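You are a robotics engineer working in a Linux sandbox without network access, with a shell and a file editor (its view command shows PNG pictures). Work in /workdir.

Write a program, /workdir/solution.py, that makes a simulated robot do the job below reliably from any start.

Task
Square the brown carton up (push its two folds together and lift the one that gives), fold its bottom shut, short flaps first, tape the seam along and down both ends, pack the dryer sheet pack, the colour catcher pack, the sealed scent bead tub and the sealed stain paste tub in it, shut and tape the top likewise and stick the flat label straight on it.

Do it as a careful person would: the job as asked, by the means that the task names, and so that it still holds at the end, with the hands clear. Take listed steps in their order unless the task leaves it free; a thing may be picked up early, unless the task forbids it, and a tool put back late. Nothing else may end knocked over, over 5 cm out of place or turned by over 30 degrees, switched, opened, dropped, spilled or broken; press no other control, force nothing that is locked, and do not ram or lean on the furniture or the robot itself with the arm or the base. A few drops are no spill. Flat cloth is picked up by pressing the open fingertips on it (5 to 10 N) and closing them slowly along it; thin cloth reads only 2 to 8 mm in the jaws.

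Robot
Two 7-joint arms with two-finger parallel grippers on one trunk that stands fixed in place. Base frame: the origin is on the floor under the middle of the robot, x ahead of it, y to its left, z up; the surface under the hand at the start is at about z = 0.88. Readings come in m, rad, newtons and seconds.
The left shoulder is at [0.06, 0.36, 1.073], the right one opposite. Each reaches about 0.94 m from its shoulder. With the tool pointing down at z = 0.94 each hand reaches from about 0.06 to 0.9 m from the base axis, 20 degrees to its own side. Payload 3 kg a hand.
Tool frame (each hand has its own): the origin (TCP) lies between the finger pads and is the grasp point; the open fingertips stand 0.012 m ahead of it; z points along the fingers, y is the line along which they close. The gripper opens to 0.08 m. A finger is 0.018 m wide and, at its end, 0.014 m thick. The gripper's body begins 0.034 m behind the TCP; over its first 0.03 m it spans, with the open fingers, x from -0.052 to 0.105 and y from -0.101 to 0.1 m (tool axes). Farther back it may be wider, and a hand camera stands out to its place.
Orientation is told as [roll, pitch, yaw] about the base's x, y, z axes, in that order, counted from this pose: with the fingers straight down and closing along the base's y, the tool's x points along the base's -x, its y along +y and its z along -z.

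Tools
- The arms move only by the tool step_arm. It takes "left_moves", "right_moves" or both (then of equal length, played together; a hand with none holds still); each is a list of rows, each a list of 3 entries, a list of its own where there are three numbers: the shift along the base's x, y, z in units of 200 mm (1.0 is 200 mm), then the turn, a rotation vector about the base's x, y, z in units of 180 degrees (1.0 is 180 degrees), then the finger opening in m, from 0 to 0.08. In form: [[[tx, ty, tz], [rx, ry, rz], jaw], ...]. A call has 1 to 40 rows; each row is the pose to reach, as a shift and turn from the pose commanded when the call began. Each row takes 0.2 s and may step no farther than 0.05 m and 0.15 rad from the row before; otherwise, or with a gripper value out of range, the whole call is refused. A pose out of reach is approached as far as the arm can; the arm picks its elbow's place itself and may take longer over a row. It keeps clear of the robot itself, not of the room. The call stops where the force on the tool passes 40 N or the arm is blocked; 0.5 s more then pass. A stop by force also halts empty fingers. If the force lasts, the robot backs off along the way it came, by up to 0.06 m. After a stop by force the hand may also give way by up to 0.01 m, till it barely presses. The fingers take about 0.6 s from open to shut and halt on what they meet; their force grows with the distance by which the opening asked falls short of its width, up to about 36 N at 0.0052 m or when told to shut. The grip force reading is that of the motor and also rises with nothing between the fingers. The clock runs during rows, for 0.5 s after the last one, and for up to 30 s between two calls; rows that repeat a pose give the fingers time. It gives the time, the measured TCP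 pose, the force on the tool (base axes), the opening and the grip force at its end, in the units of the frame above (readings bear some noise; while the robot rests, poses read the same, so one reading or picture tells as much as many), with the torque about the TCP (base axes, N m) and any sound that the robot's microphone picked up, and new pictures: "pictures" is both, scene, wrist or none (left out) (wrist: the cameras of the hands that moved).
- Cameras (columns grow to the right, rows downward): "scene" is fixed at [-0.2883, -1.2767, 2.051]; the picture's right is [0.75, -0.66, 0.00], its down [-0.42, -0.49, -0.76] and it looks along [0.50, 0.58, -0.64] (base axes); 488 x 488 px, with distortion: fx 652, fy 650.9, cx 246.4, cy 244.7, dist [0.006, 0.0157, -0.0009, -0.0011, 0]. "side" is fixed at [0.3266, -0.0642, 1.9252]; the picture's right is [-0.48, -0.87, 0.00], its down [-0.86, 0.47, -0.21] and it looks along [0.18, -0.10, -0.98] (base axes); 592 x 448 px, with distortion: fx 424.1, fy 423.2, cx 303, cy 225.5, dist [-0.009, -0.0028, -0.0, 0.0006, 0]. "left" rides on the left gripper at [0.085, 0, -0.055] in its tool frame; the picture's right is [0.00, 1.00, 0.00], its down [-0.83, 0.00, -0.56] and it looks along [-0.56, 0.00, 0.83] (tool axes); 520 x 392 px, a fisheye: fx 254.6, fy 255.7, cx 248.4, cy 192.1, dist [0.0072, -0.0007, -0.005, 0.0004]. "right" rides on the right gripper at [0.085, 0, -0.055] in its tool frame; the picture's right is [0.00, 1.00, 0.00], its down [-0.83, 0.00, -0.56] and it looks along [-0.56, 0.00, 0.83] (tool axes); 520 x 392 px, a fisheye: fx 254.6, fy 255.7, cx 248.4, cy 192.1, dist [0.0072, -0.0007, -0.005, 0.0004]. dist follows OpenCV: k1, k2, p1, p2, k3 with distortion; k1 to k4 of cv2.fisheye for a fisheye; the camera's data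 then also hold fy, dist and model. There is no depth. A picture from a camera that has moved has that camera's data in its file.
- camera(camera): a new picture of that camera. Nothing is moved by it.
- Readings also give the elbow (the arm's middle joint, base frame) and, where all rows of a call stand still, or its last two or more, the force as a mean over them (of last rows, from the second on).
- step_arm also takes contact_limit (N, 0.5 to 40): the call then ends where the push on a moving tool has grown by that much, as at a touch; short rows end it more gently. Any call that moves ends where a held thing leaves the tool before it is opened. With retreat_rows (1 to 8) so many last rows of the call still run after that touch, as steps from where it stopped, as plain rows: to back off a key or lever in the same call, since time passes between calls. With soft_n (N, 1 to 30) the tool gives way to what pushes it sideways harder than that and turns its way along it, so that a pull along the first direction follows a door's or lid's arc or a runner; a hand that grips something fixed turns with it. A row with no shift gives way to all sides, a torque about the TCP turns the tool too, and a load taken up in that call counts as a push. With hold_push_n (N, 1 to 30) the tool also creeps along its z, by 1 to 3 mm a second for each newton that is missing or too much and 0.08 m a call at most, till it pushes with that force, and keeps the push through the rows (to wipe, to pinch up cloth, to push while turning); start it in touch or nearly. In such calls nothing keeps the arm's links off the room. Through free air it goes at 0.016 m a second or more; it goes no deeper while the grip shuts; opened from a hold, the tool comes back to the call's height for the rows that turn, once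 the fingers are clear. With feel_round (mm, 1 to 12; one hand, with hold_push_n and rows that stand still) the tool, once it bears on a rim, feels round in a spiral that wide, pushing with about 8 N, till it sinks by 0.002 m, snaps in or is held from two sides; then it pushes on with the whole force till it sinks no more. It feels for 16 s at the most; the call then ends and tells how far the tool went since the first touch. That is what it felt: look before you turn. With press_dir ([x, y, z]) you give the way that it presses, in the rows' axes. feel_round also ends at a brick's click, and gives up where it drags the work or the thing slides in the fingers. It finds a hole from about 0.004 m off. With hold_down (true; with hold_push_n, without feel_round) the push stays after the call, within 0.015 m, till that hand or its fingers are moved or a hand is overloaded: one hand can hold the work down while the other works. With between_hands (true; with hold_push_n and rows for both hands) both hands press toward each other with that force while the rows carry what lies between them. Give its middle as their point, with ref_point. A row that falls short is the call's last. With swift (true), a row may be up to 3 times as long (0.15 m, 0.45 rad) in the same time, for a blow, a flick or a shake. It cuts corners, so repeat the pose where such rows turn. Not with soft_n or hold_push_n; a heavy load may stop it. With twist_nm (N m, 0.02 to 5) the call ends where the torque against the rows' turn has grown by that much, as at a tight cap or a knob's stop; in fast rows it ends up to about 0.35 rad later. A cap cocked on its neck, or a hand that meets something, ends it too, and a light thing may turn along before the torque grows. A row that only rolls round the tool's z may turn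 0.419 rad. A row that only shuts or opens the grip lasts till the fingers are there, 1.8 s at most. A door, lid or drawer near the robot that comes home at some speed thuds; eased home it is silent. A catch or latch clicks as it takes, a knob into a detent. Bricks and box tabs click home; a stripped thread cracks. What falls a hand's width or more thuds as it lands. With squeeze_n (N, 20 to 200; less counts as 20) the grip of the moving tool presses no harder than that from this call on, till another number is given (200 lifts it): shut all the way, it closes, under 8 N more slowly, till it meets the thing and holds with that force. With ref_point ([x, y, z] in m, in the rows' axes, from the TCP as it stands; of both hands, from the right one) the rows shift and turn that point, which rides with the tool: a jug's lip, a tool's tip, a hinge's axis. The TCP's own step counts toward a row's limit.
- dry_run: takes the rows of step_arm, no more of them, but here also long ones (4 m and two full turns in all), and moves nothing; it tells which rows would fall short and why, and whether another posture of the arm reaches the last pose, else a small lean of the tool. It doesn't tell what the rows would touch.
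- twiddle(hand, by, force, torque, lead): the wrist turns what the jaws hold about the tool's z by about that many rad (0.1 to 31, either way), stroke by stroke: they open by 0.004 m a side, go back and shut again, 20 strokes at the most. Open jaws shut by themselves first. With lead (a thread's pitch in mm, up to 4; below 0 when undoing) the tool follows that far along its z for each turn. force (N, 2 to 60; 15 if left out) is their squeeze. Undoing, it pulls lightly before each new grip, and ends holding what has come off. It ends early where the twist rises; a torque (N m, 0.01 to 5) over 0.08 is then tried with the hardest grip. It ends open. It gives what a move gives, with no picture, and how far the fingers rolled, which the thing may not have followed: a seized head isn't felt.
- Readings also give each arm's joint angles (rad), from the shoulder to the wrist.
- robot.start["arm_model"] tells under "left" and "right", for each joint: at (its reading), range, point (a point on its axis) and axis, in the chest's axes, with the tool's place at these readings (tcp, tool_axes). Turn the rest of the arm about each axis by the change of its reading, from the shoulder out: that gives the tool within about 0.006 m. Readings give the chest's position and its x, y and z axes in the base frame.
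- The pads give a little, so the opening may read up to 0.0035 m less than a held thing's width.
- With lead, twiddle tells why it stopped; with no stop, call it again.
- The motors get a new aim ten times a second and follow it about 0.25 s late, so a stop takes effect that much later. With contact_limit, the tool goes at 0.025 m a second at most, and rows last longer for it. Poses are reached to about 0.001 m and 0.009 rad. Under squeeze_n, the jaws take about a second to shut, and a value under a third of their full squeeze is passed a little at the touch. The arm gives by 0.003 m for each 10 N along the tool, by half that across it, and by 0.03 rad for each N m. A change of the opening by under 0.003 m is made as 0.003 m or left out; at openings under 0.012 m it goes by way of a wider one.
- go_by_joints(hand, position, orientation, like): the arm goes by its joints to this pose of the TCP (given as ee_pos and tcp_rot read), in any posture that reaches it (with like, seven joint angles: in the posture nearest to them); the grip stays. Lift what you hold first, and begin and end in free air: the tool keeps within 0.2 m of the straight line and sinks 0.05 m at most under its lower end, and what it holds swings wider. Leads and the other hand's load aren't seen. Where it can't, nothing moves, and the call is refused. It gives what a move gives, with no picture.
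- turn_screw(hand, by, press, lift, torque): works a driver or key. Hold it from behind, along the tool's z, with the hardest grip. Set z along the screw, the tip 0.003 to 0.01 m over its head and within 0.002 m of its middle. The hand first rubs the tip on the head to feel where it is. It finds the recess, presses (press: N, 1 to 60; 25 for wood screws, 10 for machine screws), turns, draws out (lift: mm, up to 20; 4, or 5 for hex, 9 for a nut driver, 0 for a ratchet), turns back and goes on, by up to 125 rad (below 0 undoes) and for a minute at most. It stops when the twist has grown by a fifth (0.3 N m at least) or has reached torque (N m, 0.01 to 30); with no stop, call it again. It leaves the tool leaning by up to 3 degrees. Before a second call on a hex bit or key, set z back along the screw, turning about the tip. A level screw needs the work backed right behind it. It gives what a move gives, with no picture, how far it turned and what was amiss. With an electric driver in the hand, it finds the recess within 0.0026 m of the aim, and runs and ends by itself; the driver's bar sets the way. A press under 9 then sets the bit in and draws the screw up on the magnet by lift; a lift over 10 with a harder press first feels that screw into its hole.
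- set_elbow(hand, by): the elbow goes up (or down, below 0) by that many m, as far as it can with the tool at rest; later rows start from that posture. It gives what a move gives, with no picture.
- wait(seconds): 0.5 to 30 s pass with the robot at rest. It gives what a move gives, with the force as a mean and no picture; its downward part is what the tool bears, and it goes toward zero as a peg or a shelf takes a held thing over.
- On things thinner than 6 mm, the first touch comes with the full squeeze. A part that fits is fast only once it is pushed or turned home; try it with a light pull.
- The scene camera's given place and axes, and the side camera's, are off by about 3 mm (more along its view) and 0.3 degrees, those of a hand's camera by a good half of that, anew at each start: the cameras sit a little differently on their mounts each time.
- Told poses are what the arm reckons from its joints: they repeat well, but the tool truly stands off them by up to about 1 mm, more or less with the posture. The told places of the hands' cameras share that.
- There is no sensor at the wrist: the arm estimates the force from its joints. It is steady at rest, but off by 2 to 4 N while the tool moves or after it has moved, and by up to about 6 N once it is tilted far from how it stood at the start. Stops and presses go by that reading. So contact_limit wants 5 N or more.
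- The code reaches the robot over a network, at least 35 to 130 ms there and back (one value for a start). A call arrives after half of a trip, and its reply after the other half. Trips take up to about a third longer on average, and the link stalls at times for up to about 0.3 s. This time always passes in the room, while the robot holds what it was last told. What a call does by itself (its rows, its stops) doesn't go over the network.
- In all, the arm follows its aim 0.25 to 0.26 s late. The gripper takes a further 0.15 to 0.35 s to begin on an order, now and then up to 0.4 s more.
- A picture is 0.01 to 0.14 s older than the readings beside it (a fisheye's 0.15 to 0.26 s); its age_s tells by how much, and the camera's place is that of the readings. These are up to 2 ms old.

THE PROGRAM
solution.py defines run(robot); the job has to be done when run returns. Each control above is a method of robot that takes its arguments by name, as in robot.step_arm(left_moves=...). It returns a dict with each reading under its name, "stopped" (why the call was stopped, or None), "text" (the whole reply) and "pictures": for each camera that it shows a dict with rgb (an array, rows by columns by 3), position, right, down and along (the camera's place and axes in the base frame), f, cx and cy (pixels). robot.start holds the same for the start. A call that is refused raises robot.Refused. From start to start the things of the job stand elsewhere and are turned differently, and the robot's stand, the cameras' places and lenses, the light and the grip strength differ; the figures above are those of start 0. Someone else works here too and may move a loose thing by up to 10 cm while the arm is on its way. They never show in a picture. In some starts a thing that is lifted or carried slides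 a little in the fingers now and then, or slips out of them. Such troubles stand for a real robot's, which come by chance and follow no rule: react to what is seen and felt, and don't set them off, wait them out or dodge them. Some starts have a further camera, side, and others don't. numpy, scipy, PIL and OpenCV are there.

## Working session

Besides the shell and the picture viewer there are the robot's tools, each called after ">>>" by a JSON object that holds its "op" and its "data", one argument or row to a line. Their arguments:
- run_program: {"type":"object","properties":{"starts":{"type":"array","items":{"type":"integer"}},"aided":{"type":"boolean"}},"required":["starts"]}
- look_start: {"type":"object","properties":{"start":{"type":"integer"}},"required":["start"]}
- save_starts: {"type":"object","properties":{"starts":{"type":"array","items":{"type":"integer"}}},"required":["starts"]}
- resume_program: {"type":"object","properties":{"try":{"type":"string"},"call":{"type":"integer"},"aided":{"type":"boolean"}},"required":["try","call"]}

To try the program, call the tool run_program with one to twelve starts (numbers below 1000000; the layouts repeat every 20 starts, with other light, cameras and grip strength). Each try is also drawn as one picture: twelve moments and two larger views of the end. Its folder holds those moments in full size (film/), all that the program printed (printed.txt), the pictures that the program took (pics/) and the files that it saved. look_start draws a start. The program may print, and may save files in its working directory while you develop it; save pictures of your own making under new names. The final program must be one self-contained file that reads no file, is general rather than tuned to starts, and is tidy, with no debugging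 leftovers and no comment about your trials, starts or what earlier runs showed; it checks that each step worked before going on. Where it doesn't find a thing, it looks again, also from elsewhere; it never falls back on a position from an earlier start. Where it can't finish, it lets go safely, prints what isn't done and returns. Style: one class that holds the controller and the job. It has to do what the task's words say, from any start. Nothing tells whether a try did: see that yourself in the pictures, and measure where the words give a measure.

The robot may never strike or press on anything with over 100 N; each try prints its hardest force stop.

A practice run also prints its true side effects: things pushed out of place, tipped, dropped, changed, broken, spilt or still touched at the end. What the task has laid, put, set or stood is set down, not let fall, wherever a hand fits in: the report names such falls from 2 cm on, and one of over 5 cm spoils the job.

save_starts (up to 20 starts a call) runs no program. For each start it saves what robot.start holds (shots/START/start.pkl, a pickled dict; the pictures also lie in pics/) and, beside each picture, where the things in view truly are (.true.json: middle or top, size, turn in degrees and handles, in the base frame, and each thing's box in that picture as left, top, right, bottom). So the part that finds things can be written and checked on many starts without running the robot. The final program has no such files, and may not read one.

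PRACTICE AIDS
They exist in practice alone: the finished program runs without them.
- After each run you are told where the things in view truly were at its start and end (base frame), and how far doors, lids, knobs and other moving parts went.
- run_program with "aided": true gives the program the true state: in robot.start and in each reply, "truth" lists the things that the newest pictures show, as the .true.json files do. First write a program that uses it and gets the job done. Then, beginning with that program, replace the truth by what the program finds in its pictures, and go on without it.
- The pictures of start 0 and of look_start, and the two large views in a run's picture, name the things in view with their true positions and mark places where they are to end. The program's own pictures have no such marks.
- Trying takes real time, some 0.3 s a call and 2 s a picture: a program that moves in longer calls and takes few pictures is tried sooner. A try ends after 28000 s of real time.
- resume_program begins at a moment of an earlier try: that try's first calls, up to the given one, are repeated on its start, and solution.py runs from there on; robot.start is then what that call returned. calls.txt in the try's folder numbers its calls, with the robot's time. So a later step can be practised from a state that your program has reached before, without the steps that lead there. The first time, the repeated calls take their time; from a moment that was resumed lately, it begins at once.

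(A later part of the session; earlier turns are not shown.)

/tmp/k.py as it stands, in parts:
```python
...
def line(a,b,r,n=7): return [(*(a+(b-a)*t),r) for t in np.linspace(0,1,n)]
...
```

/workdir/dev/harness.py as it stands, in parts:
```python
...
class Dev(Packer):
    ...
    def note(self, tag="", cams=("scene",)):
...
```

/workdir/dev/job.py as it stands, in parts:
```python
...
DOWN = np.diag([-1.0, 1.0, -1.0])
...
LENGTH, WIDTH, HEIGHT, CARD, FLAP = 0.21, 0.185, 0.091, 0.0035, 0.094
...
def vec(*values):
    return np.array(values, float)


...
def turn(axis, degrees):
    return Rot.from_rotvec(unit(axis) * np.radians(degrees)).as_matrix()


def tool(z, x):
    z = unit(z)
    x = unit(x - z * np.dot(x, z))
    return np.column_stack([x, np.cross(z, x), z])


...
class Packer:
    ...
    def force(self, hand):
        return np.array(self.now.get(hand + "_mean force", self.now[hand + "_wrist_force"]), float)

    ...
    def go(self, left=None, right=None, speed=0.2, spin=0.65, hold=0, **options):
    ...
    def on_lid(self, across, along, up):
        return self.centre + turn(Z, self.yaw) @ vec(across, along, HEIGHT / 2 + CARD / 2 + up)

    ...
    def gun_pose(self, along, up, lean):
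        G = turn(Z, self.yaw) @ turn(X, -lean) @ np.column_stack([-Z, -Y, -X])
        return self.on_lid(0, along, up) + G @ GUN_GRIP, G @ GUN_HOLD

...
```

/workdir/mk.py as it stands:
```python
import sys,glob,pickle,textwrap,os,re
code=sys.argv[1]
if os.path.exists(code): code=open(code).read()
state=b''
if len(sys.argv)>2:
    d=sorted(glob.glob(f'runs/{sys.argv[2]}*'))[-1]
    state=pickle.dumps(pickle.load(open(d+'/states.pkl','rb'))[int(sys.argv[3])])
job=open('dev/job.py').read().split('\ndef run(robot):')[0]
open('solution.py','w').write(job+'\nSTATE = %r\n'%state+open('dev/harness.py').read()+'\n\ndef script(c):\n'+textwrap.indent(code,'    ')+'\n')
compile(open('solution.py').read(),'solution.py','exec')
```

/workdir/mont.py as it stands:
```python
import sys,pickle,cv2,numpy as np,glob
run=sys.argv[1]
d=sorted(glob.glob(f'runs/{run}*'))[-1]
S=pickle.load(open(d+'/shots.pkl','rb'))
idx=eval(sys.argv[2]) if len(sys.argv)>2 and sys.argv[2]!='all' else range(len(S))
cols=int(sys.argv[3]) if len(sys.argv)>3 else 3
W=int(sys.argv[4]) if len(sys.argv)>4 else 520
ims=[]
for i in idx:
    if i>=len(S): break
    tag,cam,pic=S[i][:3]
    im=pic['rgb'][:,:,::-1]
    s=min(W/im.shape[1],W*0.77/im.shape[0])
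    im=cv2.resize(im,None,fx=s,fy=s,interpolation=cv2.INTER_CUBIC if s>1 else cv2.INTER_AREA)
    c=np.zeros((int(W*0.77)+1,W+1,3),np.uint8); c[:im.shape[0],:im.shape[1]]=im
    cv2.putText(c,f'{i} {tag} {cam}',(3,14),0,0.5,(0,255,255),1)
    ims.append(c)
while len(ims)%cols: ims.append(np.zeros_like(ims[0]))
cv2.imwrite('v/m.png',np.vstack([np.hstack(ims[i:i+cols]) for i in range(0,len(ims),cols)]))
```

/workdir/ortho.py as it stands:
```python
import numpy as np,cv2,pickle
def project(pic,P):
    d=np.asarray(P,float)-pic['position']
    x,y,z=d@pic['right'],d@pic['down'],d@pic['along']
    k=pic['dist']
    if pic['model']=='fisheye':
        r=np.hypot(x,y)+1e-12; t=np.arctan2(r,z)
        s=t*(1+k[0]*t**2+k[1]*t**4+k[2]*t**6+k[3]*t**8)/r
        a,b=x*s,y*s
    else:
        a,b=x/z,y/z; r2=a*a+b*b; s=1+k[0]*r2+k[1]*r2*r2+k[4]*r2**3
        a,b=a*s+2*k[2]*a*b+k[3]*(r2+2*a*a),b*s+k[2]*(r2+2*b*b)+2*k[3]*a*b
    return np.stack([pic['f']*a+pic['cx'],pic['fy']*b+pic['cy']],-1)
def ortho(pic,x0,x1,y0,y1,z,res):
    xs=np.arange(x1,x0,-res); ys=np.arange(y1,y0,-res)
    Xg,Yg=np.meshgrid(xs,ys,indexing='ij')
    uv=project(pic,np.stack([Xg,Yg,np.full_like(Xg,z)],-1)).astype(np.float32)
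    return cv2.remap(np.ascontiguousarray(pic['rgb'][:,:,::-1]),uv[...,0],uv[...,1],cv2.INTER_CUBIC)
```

>>> {"op": "resume_program", "data": {
  "try": "050_start11",
  "call": 392,
  "aided": true
}}

```text
start 11: the program ran to its end; ended at 659 s after 19 calls; force stops 0; side effects: welcome label is still touched; picture: runs/053_start11/film.png
truly, at the start (base frame, m): brown carton middle [0.553, -0.233, 0.882], turned -89.0 degrees; dryer sheet pack middle [0.52, 0.075, 0.917], turned -90.0 degrees; brown carton inside top [0.513, -0.234, 0.976], turned -89.0 degrees; colour catcher pack middle [0.52, -0.035, 0.915], turned -90.0 degrees; sealed scent bead tub middle [0.44, 0.075, 0.916], turned -90.0 degrees; sealed stain paste tub middle [0.44, -0.035, 0.912], turned -90.0 degrees; flat label middle [0.64, 0.02, 0.967], turned -90.0 degrees; label feeder middle [0.666, 0.02, 0.929], turned -90.0 degrees; supplies work board middle [0.565, 0.02, 0.886], turned -90.0 degrees; brown carton back bottom flap middle [0.464, -0.42, 0.892], turned to 0.0 degrees (shut 90.0, open 0.0); brown carton back wall middle [0.557, -0.418, 0.892], turned to 178.0 degrees (shut 90.0, open 0.0); brown carton right bottom flap middle [0.469, -0.433, 0.885], turned to -0.0 degrees (shut 90.0, open 0.0); brown carton right wall middle [0.557, -0.431, 0.885], turned to 2.0 degrees (shut 90.0, open 0.0); brown carton back top flap middle [0.65, -0.416, 0.892], turned to 0.0 degrees (shut 90.0, open 0.0); brown carton right top flap middle [0.646, -0.429, 0.885], turned to -0.0 degrees (shut 90.0, open 0.0); brown carton front bottom flap middle [0.46, -0.235, 0.882], turned to 0.0 degrees (shut 90.0, open 0.0)
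truly, at the end (base frame, m): brown carton middle [0.609, -0.279, 0.927], turned -69.0 degrees; flat label middle [0.624, 0.021, 1.084], turned -90.0 degrees; brown carton front top flap middle [0.565, -0.296, 0.973], turned to 90.3 degrees (shut 90.0, open 0.0); brown carton left top flap middle [0.5, -0.256, 0.969], turned to 90.0 degrees (shut 90.0, open 0.0); brown carton left wall middle [0.483, -0.212, 0.927], turned to 89.8 degrees (shut 90.0, open 0.0); label feeder middle [0.666, 0.02, 0.929], turned -90.0 degrees; brown carton back top flap middle [0.477, -0.329, 0.973], turned to 90.3 degrees (shut 90.0, open 0.0); brown carton right top flap middle [0.542, -0.369, 0.969], turned to 90.0 degrees (shut 90.0, open 0.0); supplies work board middle [0.565, 0.02, 0.886], turned -90.0 degrees; carton leaflet middle [0.806, -0.316, 1.013], turned -90.0 degrees; brown carton back bottom flap middle [0.477, -0.329, 0.882], turned to 90.0 degrees (shut 90.0, open 0.0); brown carton back wall middle [0.433, -0.346, 0.927], turned to 90.2 degrees (shut 90.0, open 0.0); brown carton right wall middle [0.559, -0.413, 0.927], turned to 89.8 degrees (shut 90.0, open 0.0); clothes peg jaw middle [0.956, -0.096, 0.888], turned to -0.0 degrees (shut 0.0, open 16.0); clothes peg middle [0.964, -0.1, 0.888], turned -88.0 degrees; moisture meter middle [0.972, -0.22, 0.893], turned -90.0 degrees
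truly, parts that move: brown carton back bottom flap turns from 90 (shut) to 0 (open) degrees: 0 at the start, 0 to 90 on the way, 90 at the end; brown carton back wall turns from 90 (shut) to 0 (open) degrees: 178 at the start, 90.2 to 178 on the way, 90.2 at the end; brown carton right bottom flap turns from 90 (shut) to 0 (open) degrees: -0 at the start, -0 to -0 on the way, -0 at the end; brown carton right wall turns from 90 (shut) to 0 (open) degrees: 2 at the start, 2 to 89.8 on the way, 89.8 at the end; brown carton back top flap turns from 90 (shut) to 0 (open) degrees: 0 at the start, 0 to 90.3 on the way, 90.3 at the end; brown carton right top flap turns from 90 (shut) to 0 (open) degrees: -0 at the start, -0 to 90 on the way, 90 at the end; brown carton front bottom flap turns from 90 (shut) to 0 (open) degrees: 0 at the start, 0 to 0 on the way, 0 at the end; brown carton left wall turns from 90 (shut) to 0 (open) degrees: 89.8 at the start, 89.8 to 89.8 on the way, 89.8 at the end
648.7
     l p=[0.5584 0.0196 0.9723] F=[-2.0, 1.2, -2.6] T=[-0.07, -0.57, -0.08] w=0.0297 q=[ 0.42  0.18  0.23  2.25 -1.81  0.56  0.66]
     r p=[ 0.6    -0.1599  1.0599] F=[0.0, -1.8, -0.5] T=[-0.04, -0.02, -0.28] w=0.0801 q=[ 0.03  0.24 -0.03  2.14  1.51  1.52  0.76]
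[397] before [0.609, -0.279, 0.927] -69.0 90 a=89.8 bB=90 bt=90 ft=90 lt=90 rt=90 F [-2.  1. -3.] [ 0. -2. -0.] err [ 0  0 -1] [0 0 0]
    label [0.64, 0.02, 0.967] [0.091, 0.114, 0.0] -90.0 0 [0.966, 0.968] 0.0297 0.1
[399] in [0.609, -0.279, 0.927] -69.0 90 a=89.8 bB=90 bt=90 ft=90 lt=90 rt=90 F [-6.  1. -4.] [-2. -3. -0.] err [1 0 0] [0 0 0]
    label [0.64, 0.02, 0.967] [0.091, 0.114, 0.0] -90.0 0 [0.966, 0.968] 0.0297 0.0
[401] pinched [0.609, -0.279, 0.927] -69.0 90 a=89.8 bB=90 bt=90 ft=90 lt=90 rt=90 F [-5.  3.  8.] [-1. -1. -0.] err [2 0 8] [0 0 0]
    label [0.641, 0.02, 0.975] [0.091, 0.114, 0.0] -90.0 0 [0.967, 0.982] 0.0029 30.9
[401]  t=652.5
     l p=[0.5897 0.0197 0.9812] F=[-3.5, 3.0, 11.3] T=[-0.08, -1.38, -0.35] w=0.0029 q=[ 0.4   0.22  0.22  2.17 -1.83  0.55  0.64]
     r p=[ 0.5996 -0.1599  1.0597] F=[-1.3, -0.7, 0.4] T=[-0.13, -0.1, -0.52] w=0.0801 q=[ 0.03  0.24 -0.03  2.14  1.51  1.52  0.77]
[403] up2 [0.609, -0.279, 0.927] -69.0 90 a=89.8 bB=90 bt=90 ft=90 lt=90 rt=90 F [-3.  2. -6.] [-2. -1. -1.] err [1 0 0] [ 0  0 -1]
    label [0.637, 0.02, 0.981] [0.091, 0.114, 0.0] -90.0 9 [0.967, 0.995] 0.0002 31.1
[405] up5 [0.609, -0.279, 0.927] -69.0 90 a=89.8 bB=90 bt=90 ft=90 lt=90 rt=90 F [-2.  1. -6.] [-1. -1.  0.] err [ 0  0 -1] [ 0  0 -1]
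    label [0.632, 0.021, 0.996] [0.091, 0.114, 0.0] -90.0 31 [0.967, 1.024] 0.0002 30.8
[407] up10 [0.609, -0.279, 0.927] -69.0 90 a=89.8 bB=90 bt=90 ft=90 lt=90 rt=90 F [-3.  2. -5.] [-1. -1.  0.] err [ 1  0 -1] [ 0  0 -1]
    label [0.624, 0.021, 1.035] [0.091, 0.114, 0.0] -90.0 47 [0.995, 1.075] 0.0002 31.1
[409] up15 [0.609, -0.279, 0.927] -69.0 90 a=89.8 bB=90 bt=90 ft=90 lt=90 rt=90 F [-3.  2. -6.] [-2. -1.  1.] err [ 1  0 -1] [ 0  0 -1]
    label [0.624, 0.021, 1.085] [0.091, 0.114, 0.0] -90.0 47 [1.045, 1.125] 0.0002 31.3
[411]  [0.609, -0.279, 0.927] -69.0 90 a=89.8 bB=90 bt=90 ft=90 lt=90 rt=90 F [-3.  2. -6.] [-2. -1.  1.] err [ 1  0 -1] [ 0  0 -1]
[411]  t=659.0
     l p=[0.5869 0.0201 1.1222] F=[-3.3, 1.8, -6.1] T=[-0.06, -0.73, -0.28] w=0.0002 q=[ 0.38 -0.02  0.23  2.17 -1.33  0.5   0.11]
     r p=[ 0.6002 -0.1597  1.0594] F=[-1.5, -1.4, 0.7] T=[-0.11, -0.1, -0.52] w=0.0801 q=[ 0.03  0.24 -0.03  2.14  1.51  1.52  0.77]
```

```bash
cd /workdir && head -9 runs/053*/printed.txt | cut -c1-250; python3 mont.py 053 "[2,3,4,5,6,7]" 3 520
```

```text
[394]  t=642.3
     l p=[0.5372 0.02   1.1236] F=[-2.6, 1.7, -3.6] T=[-0.04, -0.63, -0.32] w=0.0799 q=[ 0.44 -0.14  0.22  2.3  -1.31  0.52  0.14]
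     r p=[ 0.5078 -0.7016  1.1701] F=[-1.7, -3.4, 0.0] T=[0.32, -0.09, 0.1] w=0.0601 q=[-0.24 -0.12 -0.44  1.99  0.13  1.08 -0.78]
[396]  t=648.7
     l p=[0.5584 0.0196 0.9723] F=[-2.0, 1.2, -2.6] T=[-0.07, -0.57, -0.08] w=0.0297 q=[ 0.42  0.18  0.23  2.25 -1.81  0.56  0.66]
     r p=[ 0.6    -0.1599  1.0599] F=[0.0, -1.8, -0.5] T=[-0.04, -0.02, -0.28] w=0.0801 q=[ 0.03  0.24 -0.03  2.14  1.51  1.52  0.76]
[397] before [0.609, -0.279, 0.927] -69.0 90 a=89.8 bB=90 bt=90 ft=90 lt=90 rt=90 F [-2.  1. -3.] [ 0. -2. -0.] err [ 0  0 -1] [0 0 0]
    label [0.64, 0.02, 0.967] [0.091, 0.114, 0.0] -90.0 0 [0.966, 0.968] 0.0297 0.1
[399] in [0.609, -0.279, 0.927] -69.0 90 a=89.8 bB=90 bt=90 ft=90 lt=90 rt=90 F [-6.  1. -4.] [-2. -3. -0.] err [1 0 0] [0 0 0]
```

View /workdir/v/m.png

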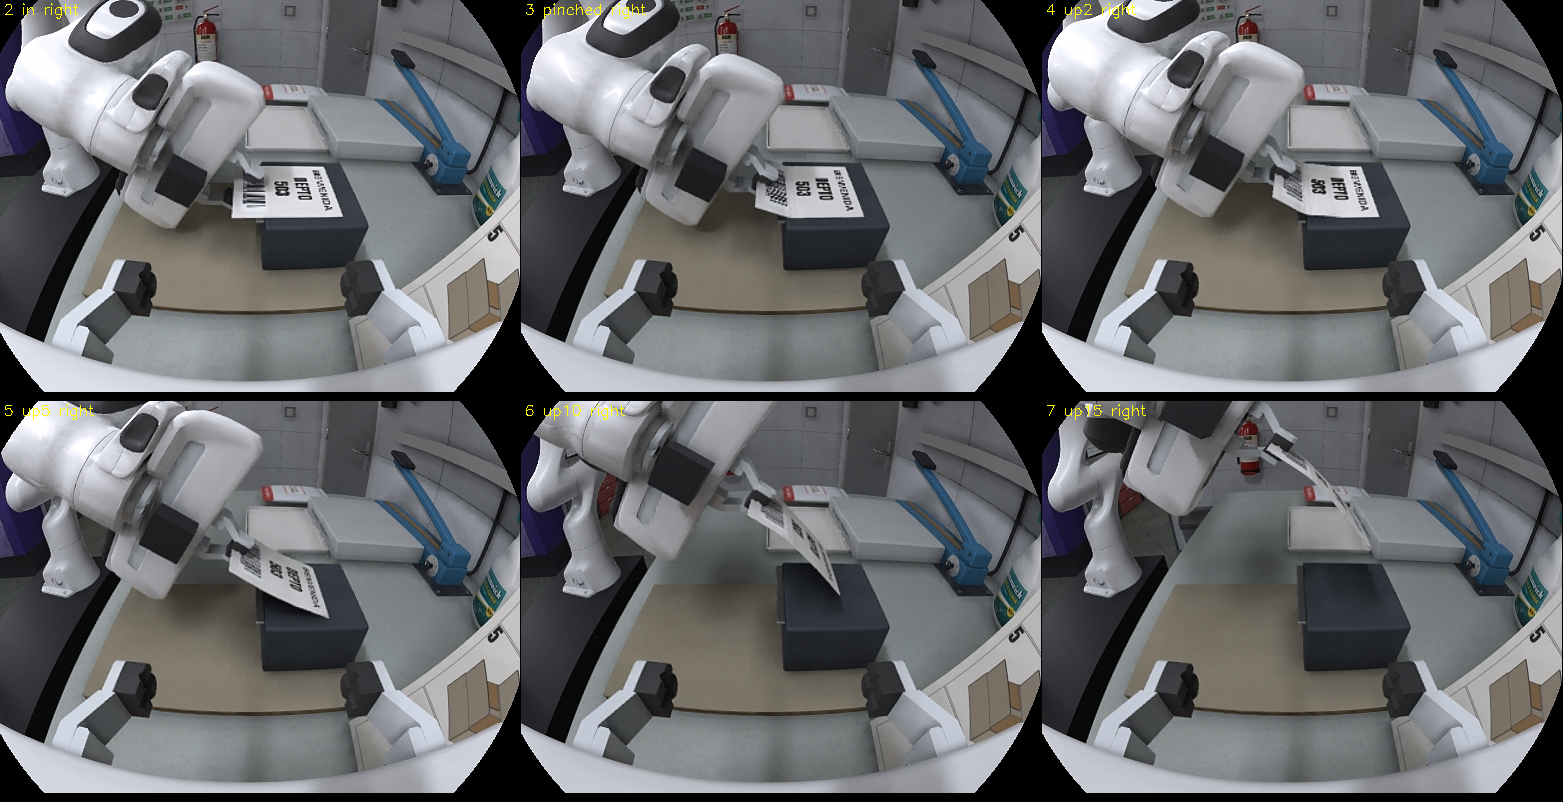

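```bash
cd /workdir; cat > /tmp/s.py <<'E'
c.find_carton()
R=turn(Z,c.yaw-90)@turn(Y,35)@tool(X,Y)
def lab(tag):
    c.note(tag,('right',))
    t=c.truth['flat label']
    print('    label',turn(Z,-c.yaw)@(t['centre']-c.on_lid(0,0,0)),*list(t.values())[3:],c.now['left_gripper_width'],c.now['left_grip_force'])
R2=turn(Z,c.yaw)@turn(X,20)@tool(-Z,-Y)
c.go(right=[(vec(0.6,-0.3,1.15),),(c.on_lid(0.0,-0.14,0.15),DOWN),(c.on_lid(0.047,-0.1,0.06),R2)])
c.go(left=(c.on_lid(0.047,-0.057+0.078,0.13),R))
c.state()
lab('over')
for al,up in ((0.078,0.082),(0.078,0.075),(0.092,0.055),(0.1,0.04),(0.104,0.024)):
    c.go(left=(c.on_lid(0.047,-0.057+al,up),R),speed=0.04)
    lab('down %.3f'%up)
c.go(right=(c.on_lid(0.047,-0.045,0.03),R2,0.04))
c.go(right=(c.on_lid(0.047,-0.045,0.011),R2,0.04),speed=0.03,hold=3)
lab('pressed')
c.go(left=(c.on_lid(0.047,-0.057+0.104,0.027),R,0.012),hold=3)
lab('open')
c.go(left=(c.on_lid(0.047,-0.057+0.114,0.031),R),speed=0.02)
lab('back1')
c.go(left=(c.on_lid(0.047,-0.057+0.135,0.036),R),speed=0.02)
lab('back3')
c.go(left=(c.on_lid(0.047,-0.057+0.2,0.07),R),speed=0.05)
lab('back')
c.go(right=(c.on_lid(0.047,0.043,0.011),R2,0.04),speed=0.03,hold=3)
lab('wiped')
c.go(right=[(c.on_lid(0.047,0.043,0.05),R2,0.08),(c.on_lid(0.047,-0.06,0.08),R2,0.08)])
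lab('end')
c.note('',('left',))
E
python3 mk.py /tmp/s.py 053 411
```

```text
(no output)
```

>>> {"op": "resume_program", "data": {
  "try": "053_start11",
  "call": 411,
  "aided": true
}}

```text
start 11: the program ran to its end; ended at 693 s after 30 calls; force stops 0; side effects: none; picture: runs/054_start11/film.png
truly, at the start (base frame, m): brown carton middle [0.553, -0.233, 0.882], turned -89.0 degrees; dryer sheet pack middle [0.52, 0.075, 0.917], turned -90.0 degrees; brown carton inside top [0.513, -0.234, 0.976], turned -89.0 degrees; colour catcher pack middle [0.52, -0.035, 0.915], turned -90.0 degrees; sealed scent bead tub middle [0.44, 0.075, 0.916], turned -90.0 degrees; sealed stain paste tub middle [0.44, -0.035, 0.912], turned -90.0 degrees; flat label middle [0.64, 0.02, 0.967], turned -90.0 degrees; label feeder middle [0.666, 0.02, 0.929], turned -90.0 degrees; supplies work board middle [0.565, 0.02, 0.886], turned -90.0 degrees; brown carton back bottom flap middle [0.464, -0.42, 0.892], turned to 0.0 degrees (shut 90.0, open 0.0); brown carton back wall middle [0.557, -0.418, 0.892], turned to 178.0 degrees (shut 90.0, open 0.0); brown carton right bottom flap middle [0.469, -0.433, 0.885], turned to -0.0 degrees (shut 90.0, open 0.0); brown carton right wall middle [0.557, -0.431, 0.885], turned to 2.0 degrees (shut 90.0, open 0.0); brown carton back top flap middle [0.65, -0.416, 0.892], turned to 0.0 degrees (shut 90.0, open 0.0); brown carton right top flap middle [0.646, -0.429, 0.885], turned to -0.0 degrees (shut 90.0, open 0.0); brown carton front bottom flap middle [0.46, -0.235, 0.882], turned to 0.0 degrees (shut 90.0, open 0.0)
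truly, at the end (base frame, m): brown carton middle [0.579, -0.198, 0.927], turned -69.0 degrees; flat label middle [0.536, -0.216, 0.975], turned -159.0 degrees; brown carton left top flap middle [0.47, -0.176, 0.969], turned to 90.0 degrees (shut 90.0, open 0.0); brown carton front top flap middle [0.535, -0.215, 0.973], turned to 90.2 degrees (shut 90.0, open 0.0); brown carton right top flap middle [0.512, -0.288, 0.969], turned to 90.0 degrees (shut 90.0, open 0.0); brown carton back top flap middle [0.447, -0.249, 0.973], turned to 90.2 degrees (shut 90.0, open 0.0); brown carton left wall middle [0.453, -0.132, 0.927], turned to 89.8 degrees (shut 90.0, open 0.0); brown carton right wall middle [0.529, -0.332, 0.927], turned to 89.8 degrees (shut 90.0, open 0.0); brown carton back wall middle [0.403, -0.266, 0.927], turned to 90.2 degrees (shut 90.0, open 0.0); carton leaflet middle [0.806, -0.316, 1.013], turned -90.0 degrees; supplies work board middle [0.565, 0.02, 0.886], turned -90.0 degrees; label feeder middle [0.666, 0.02, 0.929], turned -90.0 degrees; red tape gun middle [0.554, -0.683, 0.921], turned 3.0 degrees; tape gun work board middle [0.556, -0.68, 0.886], turned -86.0 degrees
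truly, parts that move: brown carton back bottom flap turns from 90 (shut) to 0 (open) degrees: 0 at the start, 0 to 90 on the way, 90 at the end; brown carton back wall turns from 90 (shut) to 0 (open) degrees: 178 at the start, 90.2 to 178 on the way, 90.2 at the end; brown carton right bottom flap turns from 90 (shut) to 0 (open) degrees: -0 at the start, -0 to -0 on the way, -0 at the end; brown carton right wall turns from 90 (shut) to 0 (open) degrees: 2 at the start, 2 to 89.8 on the way, 89.8 at the end; brown carton back top flap turns from 90 (shut) to 0 (open) degrees: 0 at the start, 0 to 90.3 on the way, 90.2 at the end; brown carton right top flap turns from 90 (shut) to 0 (open) degrees: -0 at the start, -0 to 90 on the way, 90 at the end; brown carton front bottom flap turns from 90 (shut) to 0 (open) degrees: 0 at the start, 0 to 0 on the way, 0 at the end; brown carton left wall turns from 90 (shut) to 0 (open) degrees: 89.8 at the start, 89.8 to 89.8 on the way, 89.8 at the end
927] -69.0 90 a=89.8 bB=90 bt=90 ft=90 lt=90 rt=90 F [-2. -2. -0.] [-2. -2. -1.] err [ 1  0 -1] [ 0  0 -1] gun [-268.  149.  -85.] 0.0801
    label [ 0.0478 -0.0122  0.0287] -159.0 30 [0.974, 1.031] 0.0002 31.4
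[423] down 0.040 [0.609, -0.279, 0.927] -69.0 90 a=89.8 bB=90 bt=90 ft=90 lt=90 rt=90 F [-2. -2. -0.] [-2. -2. -1.] err [ 1  0 -1] [ 0  0 -1] gun [-268.  148.  -85.] 0.0801
    label [ 0.0477 -0.0068  0.0207] -159.0 20 [0.974, 1.016] 0.0002 31.2
[425] down 0.024 [0.609, -0.279, 0.927] -69.0 90 a=89.8 bB=90 bt=90 ft=90 lt=90 rt=90 F [-2.  0.  3.] [-2. -2. -1.] err [1 0 0] [ 0  0 -1] gun [-268.  149.  -85.] 0.0801
    label [ 0.0488 -0.004   0.0127] -159.0 2 [0.974, 1.0] 0.0002 31.1
[428] pressed [0.609, -0.279, 0.927] -69.0 90 a=89.8 bB=90 bt=90 ft=90 lt=90 rt=90 F [-3. -0.  1.] [-3.  1. 10.] err [1 0 0] [0 0 5] gun [-318.  149.  -36.] 0.0403
    label [ 0.0488 -0.004   0.0127] -159.0 5 [0.974, 1.0] 0.0004 31.4
[430] open [0.609, -0.278, 0.927] -69.0 90 a=89.8 bB=90 bt=90 ft=90 lt=90 rt=90 F [-2. -0. -3.] [-2.  2.  9.] err [ 1  0 -1] [0 0 4] gun [-318.  149.  -36.] 0.0403
    label [ 0.0482 -0.0027  0.0107] -159.0 1 [0.974, 0.996] 0.0123 0.0
[432] back1 [0.609, -0.278, 0.927] -69.0 90 a=89.8 bB=90 bt=90 ft=90 lt=90 rt=90 F [-1. -2. -3.] [-3.  2.  9.] err [1 0 0] [0 0 4] gun [-318.  149.  -36.] 0.0403
    label [ 0.0482 -0.0027  0.0107] -159.0 1 [0.974, 0.995] 0.0123 0.1
[434] back3 [0.609, -0.278, 0.927] -69.0 90 a=89.8 bB=90 bt=90 ft=90 lt=90 rt=90 F [-2. -2. -2.] [-3.  2. 10.] err [1 0 0] [0 0 4] gun [-318.  149.  -36.] 0.0403
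    label [ 0.048  -0.0005  0.0007] -159.0 1 [0.974, 0.976] 0.0123 0.0
[436] back [0.609, -0.278, 0.927] -69.0 90 a=89.8 bB=90 bt=90 ft=90 lt=90 rt=90 F [-2. -2. -2.] [-3.  2.  9.] err [ 0  0 -1] [0 0 4] gun [-318.  149.  -36.] 0.0403
    label [ 0.048  -0.0005  0.0007] -159.0 1 [0.974, 0.976] 0.0123 0.0
[438] wiped [0.579, -0.198, 0.927] -69.0 90 a=89.8 bB=90 bt=90 ft=90 lt=90 rt=90 F [-2. -2. -2.] [ 1. -5.  9.] err [ 1 -1 -1] [ 2 -2  4] gun [-402.  150.  -29.] 0.0398
    label [0.0487 0.085  0.0007] -159.0 0 [0.974, 0.975] 0.0123 0.0
[440] end [0.579, -0.198, 0.927] -69.0 90 a=89.8 bB=90 bt=90 ft=90 lt=90 rt=90 F [-2. -0. -1.] [-2. -0. -1.] err [ 1  0 -1] [-1 -1 -1] gun [-310.  149.  -99.] 0.0799
    label [0.0487 0.085  0.0007] -159.0 0 [0.974, 0.975] 0.0123 0.1
[441]  [0.579, -0.198, 0.927] -69.0 90 a=89.8 bB=90 bt=90 ft=90 lt=90 rt=90 F [-2. -0. -1.] [-2. -0. -1.] err [ 1  0 -1] [-1 -1 -1] gun [-310.  149.  -99.] 0.0799
```

```bash
cd /workdir && head -14 runs/054*/printed.txt | cut -c1-250; python3 mont.py 054 "[1,4,6,7,8,10,11,13,14]" 3 520
```

```text
[414]  t=670.1
     l p=[ 0.5587 -0.2771  1.1033] F=[-2.1, -0.2, -2.3] T=[-0.37, 0.03, 0.32] w=0.0002 q=[ 0.08  0.84  1.    1.57 -0.91  0.2  -1.4 ]
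     r p=[ 0.6006 -0.3895  1.0335] F=[0.2, -1.5, -1.0] T=[0.22, 0.07, 0.0] w=0.0801 q=[ 0.01  0.11 -0.16  2.01  0.34  1.22 -2.24]
[415] over [0.609, -0.279, 0.927] -69.0 90 a=89.8 bB=90 bt=90 ft=90 lt=90 rt=90 F [-2. -0. -2.] [ 0. -2. -1.] err [ 1 -1 -1] [ 0  0 -1] gun [-268.  149.  -85.] 0.0801
    label [ 0.0479 -0.0175  0.0907] -159.0 48 [1.025, 1.105] 0.0002 30.7
[417] down 0.082 [0.609, -0.279, 0.927] -69.0 90 a=89.8 bB=90 bt=90 ft=90 lt=90 rt=90 F [-2. -1.  1.] [-0. -2. -1.] err [1 0 0] [ 0  0 -1] gun [-268.  148.  -85.] 0.0801
    label [ 0.0479 -0.0175  0.0437] -159.0 47 [0.978, 1.057] 0.0002 31.0
[419] down 0.075 [0.609, -0.279, 0.927] -69.0 90 a=89.8 bB=90 bt=90 ft=90 lt=90 rt=90 F [-2. -1.  0.] [-1. -2. -1.] err [ 1  0 -1] [ 0  0 -1] gun [-268.  149.  -85.] 0.0801
    label [ 0.0485 -0.0188  0.0377] -159.0 44 [0.974, 1.05] 0.0002 31.1
[421] down 0.055 [0.609, -0.279, 0.927] -69.0 90 a=89.8 bB=90 bt=90 ft=90 lt=90 rt=90 F [-2. -2. -0.] [-2. -2. -1.] err [ 1  0 -1] [ 0  0 -1] gun [-268.  149.  -85.] 0.0801
    label [ 0.0478 -0.0122  0.0287] -159.0 30 [0.974, 1.031] 0.0002 31.4
[423] down 0.040 [0.609, -0.279, 0.927] -69.0 90 a=89.8 bB=90 bt=90 ft=90 lt=90 rt=90 F [-2. -2. -0.] [-2. -2. -1.] err [ 1  0 -1] [ 0  0 -1] gun [-268.  148.  -85.] 0.0801
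    label [ 0.0477 -0.0068  0.0207] -159.0 20 [0.974, 1.016] 0.0002 31.2
[425] down 0.024 [0.609, -0.279, 0.927] -69.0 90 a=89.8 bB=90 bt=90 ft=90 lt=90 rt=90 F [-2.  0.  3.] [-2. -2. -1.] err [1 0 0] [ 0  0 -1] gun [-268.  149.  -85.] 0.0801
```

View /workdir/v/m.png

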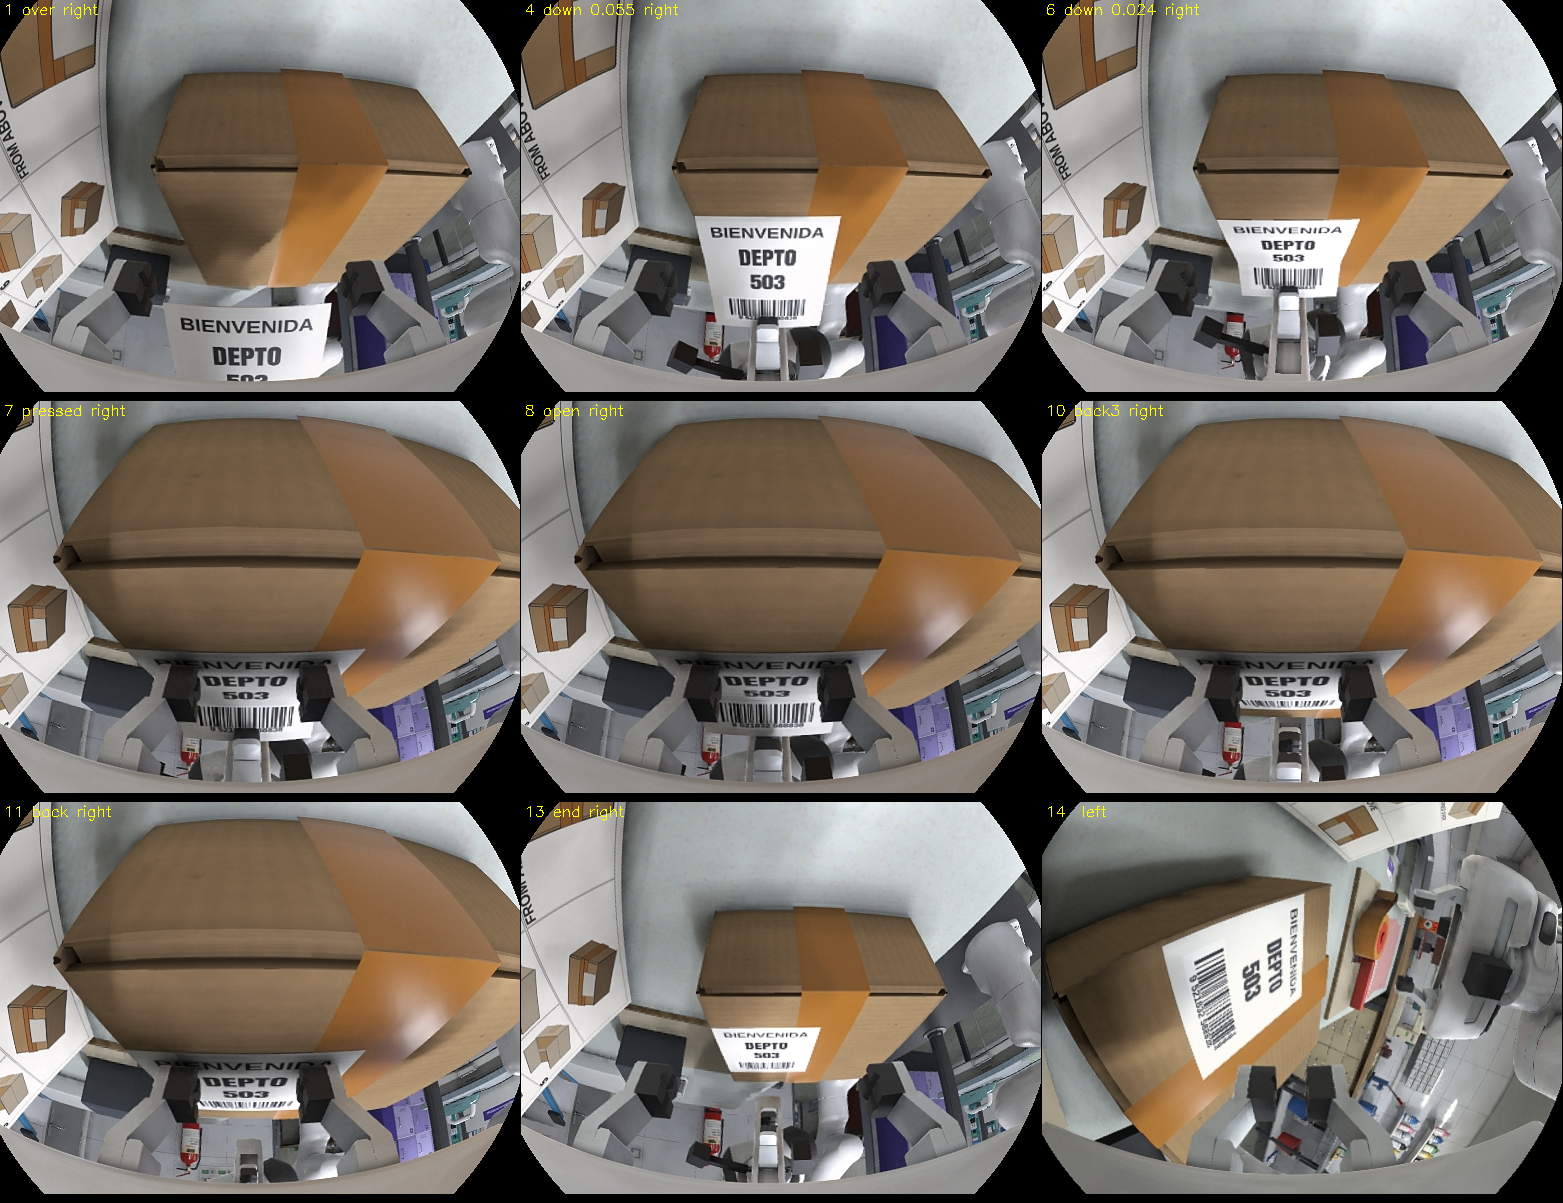

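```bash
cd /workdir; python3 - <<'E'
import pickle,glob,cv2,numpy as np,sys
sys.path.insert(0,'dev')
from ortho import *; from job import *
def wall(run,i,c,yaw,s=-1):
    S=pickle.load(open(glob.glob(f'runs/{run}*')[0]+'/shots.pkl','rb'))
    pic=S[i][2]
    a,z=np.meshgrid(np.arange(-.1,.1,.0003),np.arange(.06,-.06,-.0003))
    P=c+np.stack([a,np.full_like(a,s*.1085),z],-1)@turn(Z,yaw).T
    uv=project(pic,P).astype(np.float32)
    im=cv2.remap(np.ascontiguousarray(pic['rgb'][:,:,::-1]),uv[...,0],uv[...,1],cv2.INTER_CUBIC)
    return cv2.convertScaleAbs(im,alpha=1.8)
c=vec(.609,-.279,.927)-turn(Z,21)@X*.094
cv2.imwrite('v/a.png',np.hstack([wall('054',1,c,21),wall('050',21,c,20,1)]))
E
```

```text
(no output)
```

View /workdir/v/a.png

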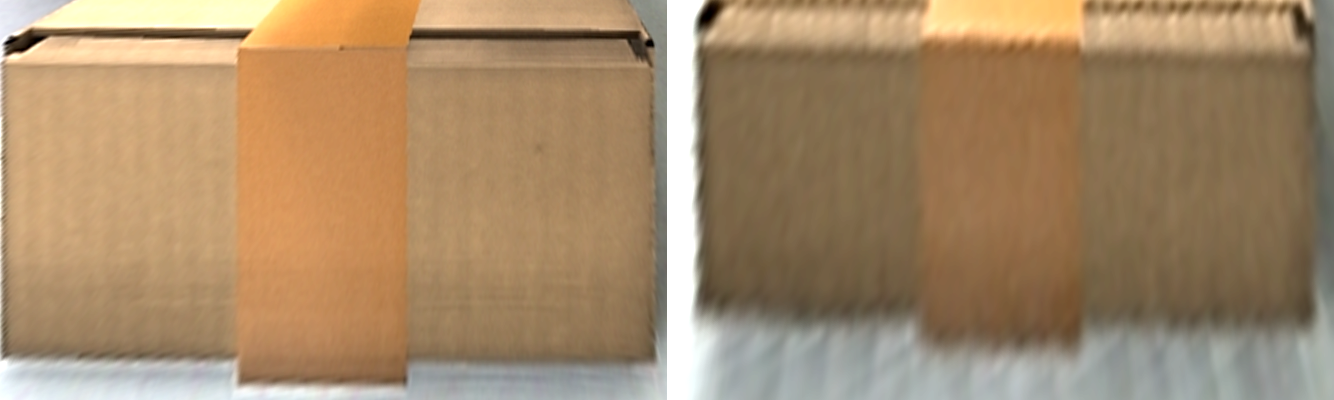

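```bash
cd /workdir && cat > /tmp/s.py <<'E'
for up in np.arange(-0.06,0.0,0.004):
    c.go(right=c.gun_pose(-0.114,up,-35),speed=0.03,hold=1)
    print(round(up,3),c.force('right'))
E
python3 mk.py /tmp/s.py 050 342
```

```text
(no output)
```

>>> {"op": "resume_program", "data": {
  "try": "050_start11",
  "call": 342,
  "aided": true
}}

```text
start 11: the program ran to its end; ended at 542 s after 15 calls; force stops 0; side effects: welcome tape is still touched; welcome back top is still touched; welcome front top is still touched; picture: runs/055_start11/film.png
truly, at the start (base frame, m): brown carton middle [0.553, -0.233, 0.882], turned -89.0 degrees; dryer sheet pack middle [0.52, 0.075, 0.917], turned -90.0 degrees; brown carton inside top [0.513, -0.234, 0.976], turned -89.0 degrees; colour catcher pack middle [0.52, -0.035, 0.915], turned -90.0 degrees; sealed scent bead tub middle [0.44, 0.075, 0.916], turned -90.0 degrees; sealed stain paste tub middle [0.44, -0.035, 0.912], turned -90.0 degrees; flat label middle [0.64, 0.02, 0.967], turned -90.0 degrees; label feeder middle [0.666, 0.02, 0.929], turned -90.0 degrees; supplies work board middle [0.565, 0.02, 0.886], turned -90.0 degrees; brown carton back bottom flap middle [0.464, -0.42, 0.892], turned to 0.0 degrees (shut 90.0, open 0.0); brown carton back wall middle [0.557, -0.418, 0.892], turned to 178.0 degrees (shut 90.0, open 0.0); brown carton right bottom flap middle [0.469, -0.433, 0.885], turned to -0.0 degrees (shut 90.0, open 0.0); brown carton right wall middle [0.557, -0.431, 0.885], turned to 2.0 degrees (shut 90.0, open 0.0); brown carton back top flap middle [0.65, -0.416, 0.892], turned to 0.0 degrees (shut 90.0, open 0.0); brown carton right top flap middle [0.646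, -0.429, 0.885], turned to -0.0 degrees (shut 90.0, open 0.0); brown carton front bottom flap middle [0.46, -0.235, 0.882], turned to 0.0 degrees (shut 90.0, open 0.0)
truly, at the end (base frame, m): brown carton middle [0.431, -0.344, 0.927], turned 110.0 degrees; flat label middle [0.64, 0.02, 0.967], turned -90.0 degrees; brown carton right top flap middle [0.499, -0.255, 0.969], turned to 90.0 degrees (shut 90.0, open 0.0); brown carton back top flap middle [0.564, -0.295, 0.973], turned to 90.2 degrees (shut 90.0, open 0.0); brown carton front top flap middle [0.475, -0.328, 0.973], turned to 90.2 degrees (shut 90.0, open 0.0); red tape gun middle [0.6, -0.537, 1.054], turned 110.0 degrees; brown carton left top flap middle [0.54, -0.367, 0.969], turned to 90.0 degrees (shut 90.0, open 0.0); brown carton right wall middle [0.483, -0.211, 0.927], turned to 89.8 degrees (shut 90.0, open 0.0); brown carton back wall middle [0.608, -0.279, 0.927], turned to 90.2 degrees (shut 90.0, open 0.0); brown carton left bottom flap middle [0.54, -0.367, 0.885], turned to 89.8 degrees (shut 90.0, open 0.0); brown carton left wall middle [0.556, -0.411, 0.927], turned to 89.8 degrees (shut 90.0, open 0.0); tape gun work board middle [0.556, -0.68, 0.886], turned -86.0 degrees; carton leaflet middle [0.806, -0.316, 1.013], turned -90.0 degrees; supplies work board middle [0.565, 0.02, 0.886], turned -90.0 degrees; label feeder middle [0.666, 0.02, 0.929], turned -90.0 degrees; token counter switch middle [0.935, -0.573, 0.909], turned to -0.0 degrees (shut 0.0, open 40.0)
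truly, parts that move: brown carton back bottom flap turns from 90 (shut) to 0 (open) degrees: 0 at the start, 0 to 0 on the way, 0 at the end; brown carton back wall turns from 90 (shut) to 0 (open) degrees: 178 at the start, 90.2 to 178 on the way, 90.2 at the end; brown carton right bottom flap turns from 90 (shut) to 0 (open) degrees: -0 at the start, -0 to -0 on the way, -0 at the end; brown carton right wall turns from 90 (shut) to 0 (open) degrees: 2 at the start, 2 to 89.8 on the way, 89.8 at the end; brown carton back top flap turns from 90 (shut) to 0 (open) degrees: 0 at the start, 0 to 90.2 on the way, 90.2 at the end; brown carton right top flap turns from 90 (shut) to 0 (open) degrees: -0 at the start, -0 to 90 on the way, 90 at the end; brown carton front bottom flap turns from 90 (shut) to 0 (open) degrees: 0 at the start, 0 to 0 on the way, 0 at the end; brown carton front top flap turns from 90 (shut) to 0 (open) degrees: 90.1 at the start, 47.6 to 90.2 on the way, 90.2 at the end
   [343] heard: rip
-0.06 [ 3.1 -9.  -4.5]
-0.056 [ 1.8 -8.1 -3.8]
-0.052 [  0.9 -10.3  -4. ]
-0.048 [ 1.7 -7.5 -3.2]
   [347] heard: rip
-0.044 [ 2.5 -8.9 -2.6]
   [348] heard: snap, rip
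-0.04 [ 2.3 -8.6 -2. ]
-0.036 [  2.4 -10.5  -2.6]
   [350] heard: rip
-0.032 [ 3.2 -8.6 -2.3]
-0.028 [ 3.9 -8.4 -2.6]
-0.024 [ 1.2 -8.5 -4.3]
-0.02 [ 1.2 -9.  -2. ]
-0.016 [ 1.5 -9.4 -4.3]
   [355] heard: rip
-0.012 [ 1.7 -8.8 -3.4]
-0.008 [ 2.4 -8.2 -2.6]
-0.004 [ 1.6 -8.1 -2.7]
```

```bash
cd /workdir && python3 - <<'E'
import pickle,glob,cv2,numpy as np,sys
for r in ('044','045','046','047','048'):
    S=pickle.load(open(glob.glob(f'runs/{r}*')[0]+'/shots.pkl','rb'))
    print(r,[(i,s[0],s[1]) for i,s in enumerate(S) if s[1]!='scene'])
E
```

```text
044 [(1, 'off', 'left'), (2, 'off', 'left'), (3, 'off', 'left'), (4, 'off', 'left'), (5, 'off', 'left')]
045 [(4, 'gun', 'right'), (14, 'gun', 'right'), (21, 'done', 'left')]
046 []
047 [(18, 'spread', 'left')]
048 [(2, 'over paste', 'right'), (4, 'gripped 0.0521', 'right'), (6, 'set', 'right'), (7, 'packed', 'right'), (9, 'over bead', 'right'), (11, 'gripped 0.0482', 'right'), (13, 'set', 'right'), (14, 'packed', 'right'), (16, 'over catcher', 'right'), (18, 'gripped 0.0308', 'right'), (20, 'set', 'right'), (21, 'packed', 'right'), (23, 'over dryer', 'right'), (25, 'gripped 0.0352', 'right'), (27, 'set', 'right'), (28, 'packed', 'right')]
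```

```bash
cd /workdir && python3 - <<'E'
import pickle,glob,cv2,numpy as np,sys
sys.path.insert(0,'dev')
from ortho import *; from job import *
def wall(run,i,s=-1):
    S=pickle.load(open(glob.glob(f'runs/{run}*')[0]+'/shots.pkl','rb'))
    pic=S[i][2]; b=S[i][3]['brown carton']; yaw=(b['yaw']+180)%180-90
    c=vec(*b["centre"]) + turn(Z, b["yaw"]) @ Y * (WIDTH + CARD) / 2 * np.sign(b["centre"][2] - 0.97)
    a,z=np.meshgrid(np.arange(-.1,.1,.0004),np.arange(.06,-.06,-.0004))
    P=c+np.stack([a,np.full_like(a,s*.1085),z],-1)@turn(Z,yaw).T
    uv=project(pic,P).astype(np.float32)
    im=cv2.remap(np.ascontiguousarray(pic['rgb'][:,:,::-1]),uv[...,0],uv[...,1],cv2.INTER_CUBIC)
    im=cv2.convertScaleAbs(im,alpha=1.6)
    for k in range(10): cv2.line(im,(160,int((.0127+.01*k)/.0004)),(175,int((.0127+.01*k)/.0004)),(255,0,0))
    return im
cv2.imwrite('v/a.png',np.hstack([wall('045',21,1),wall('045',20,-1)]))
E
cat > /tmp/s.py <<'E'
c.go(right=c.gun_pose(-0.135,-0.046,-35),speed=0.03,hold=1)
for up in np.arange(-0.046,-0.02,0.004):
    c.go(right=c.gun_pose(-0.114,up,-35),speed=0.03,hold=1)
    print(round(up,3),c.force('right'))
for u0 in (-0.042,-0.038,-0.034):
  c.go(right=[c.gun_pose(-0.135,-0.02,-35),c.gun_pose(-0.17,0.12,-35),c.gun_pose(-0.135,u0,-35)],hold=1)
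  for up in np.arange(u0,-0.02,0.004):
    c.go(right=c.gun_pose(-0.114,up,-35),speed=0.03,hold=1)
    print(round(up,3),c.force('right'))
E
python3 mk.py /tmp/s.py 050 342
```

```text
(no output)
```

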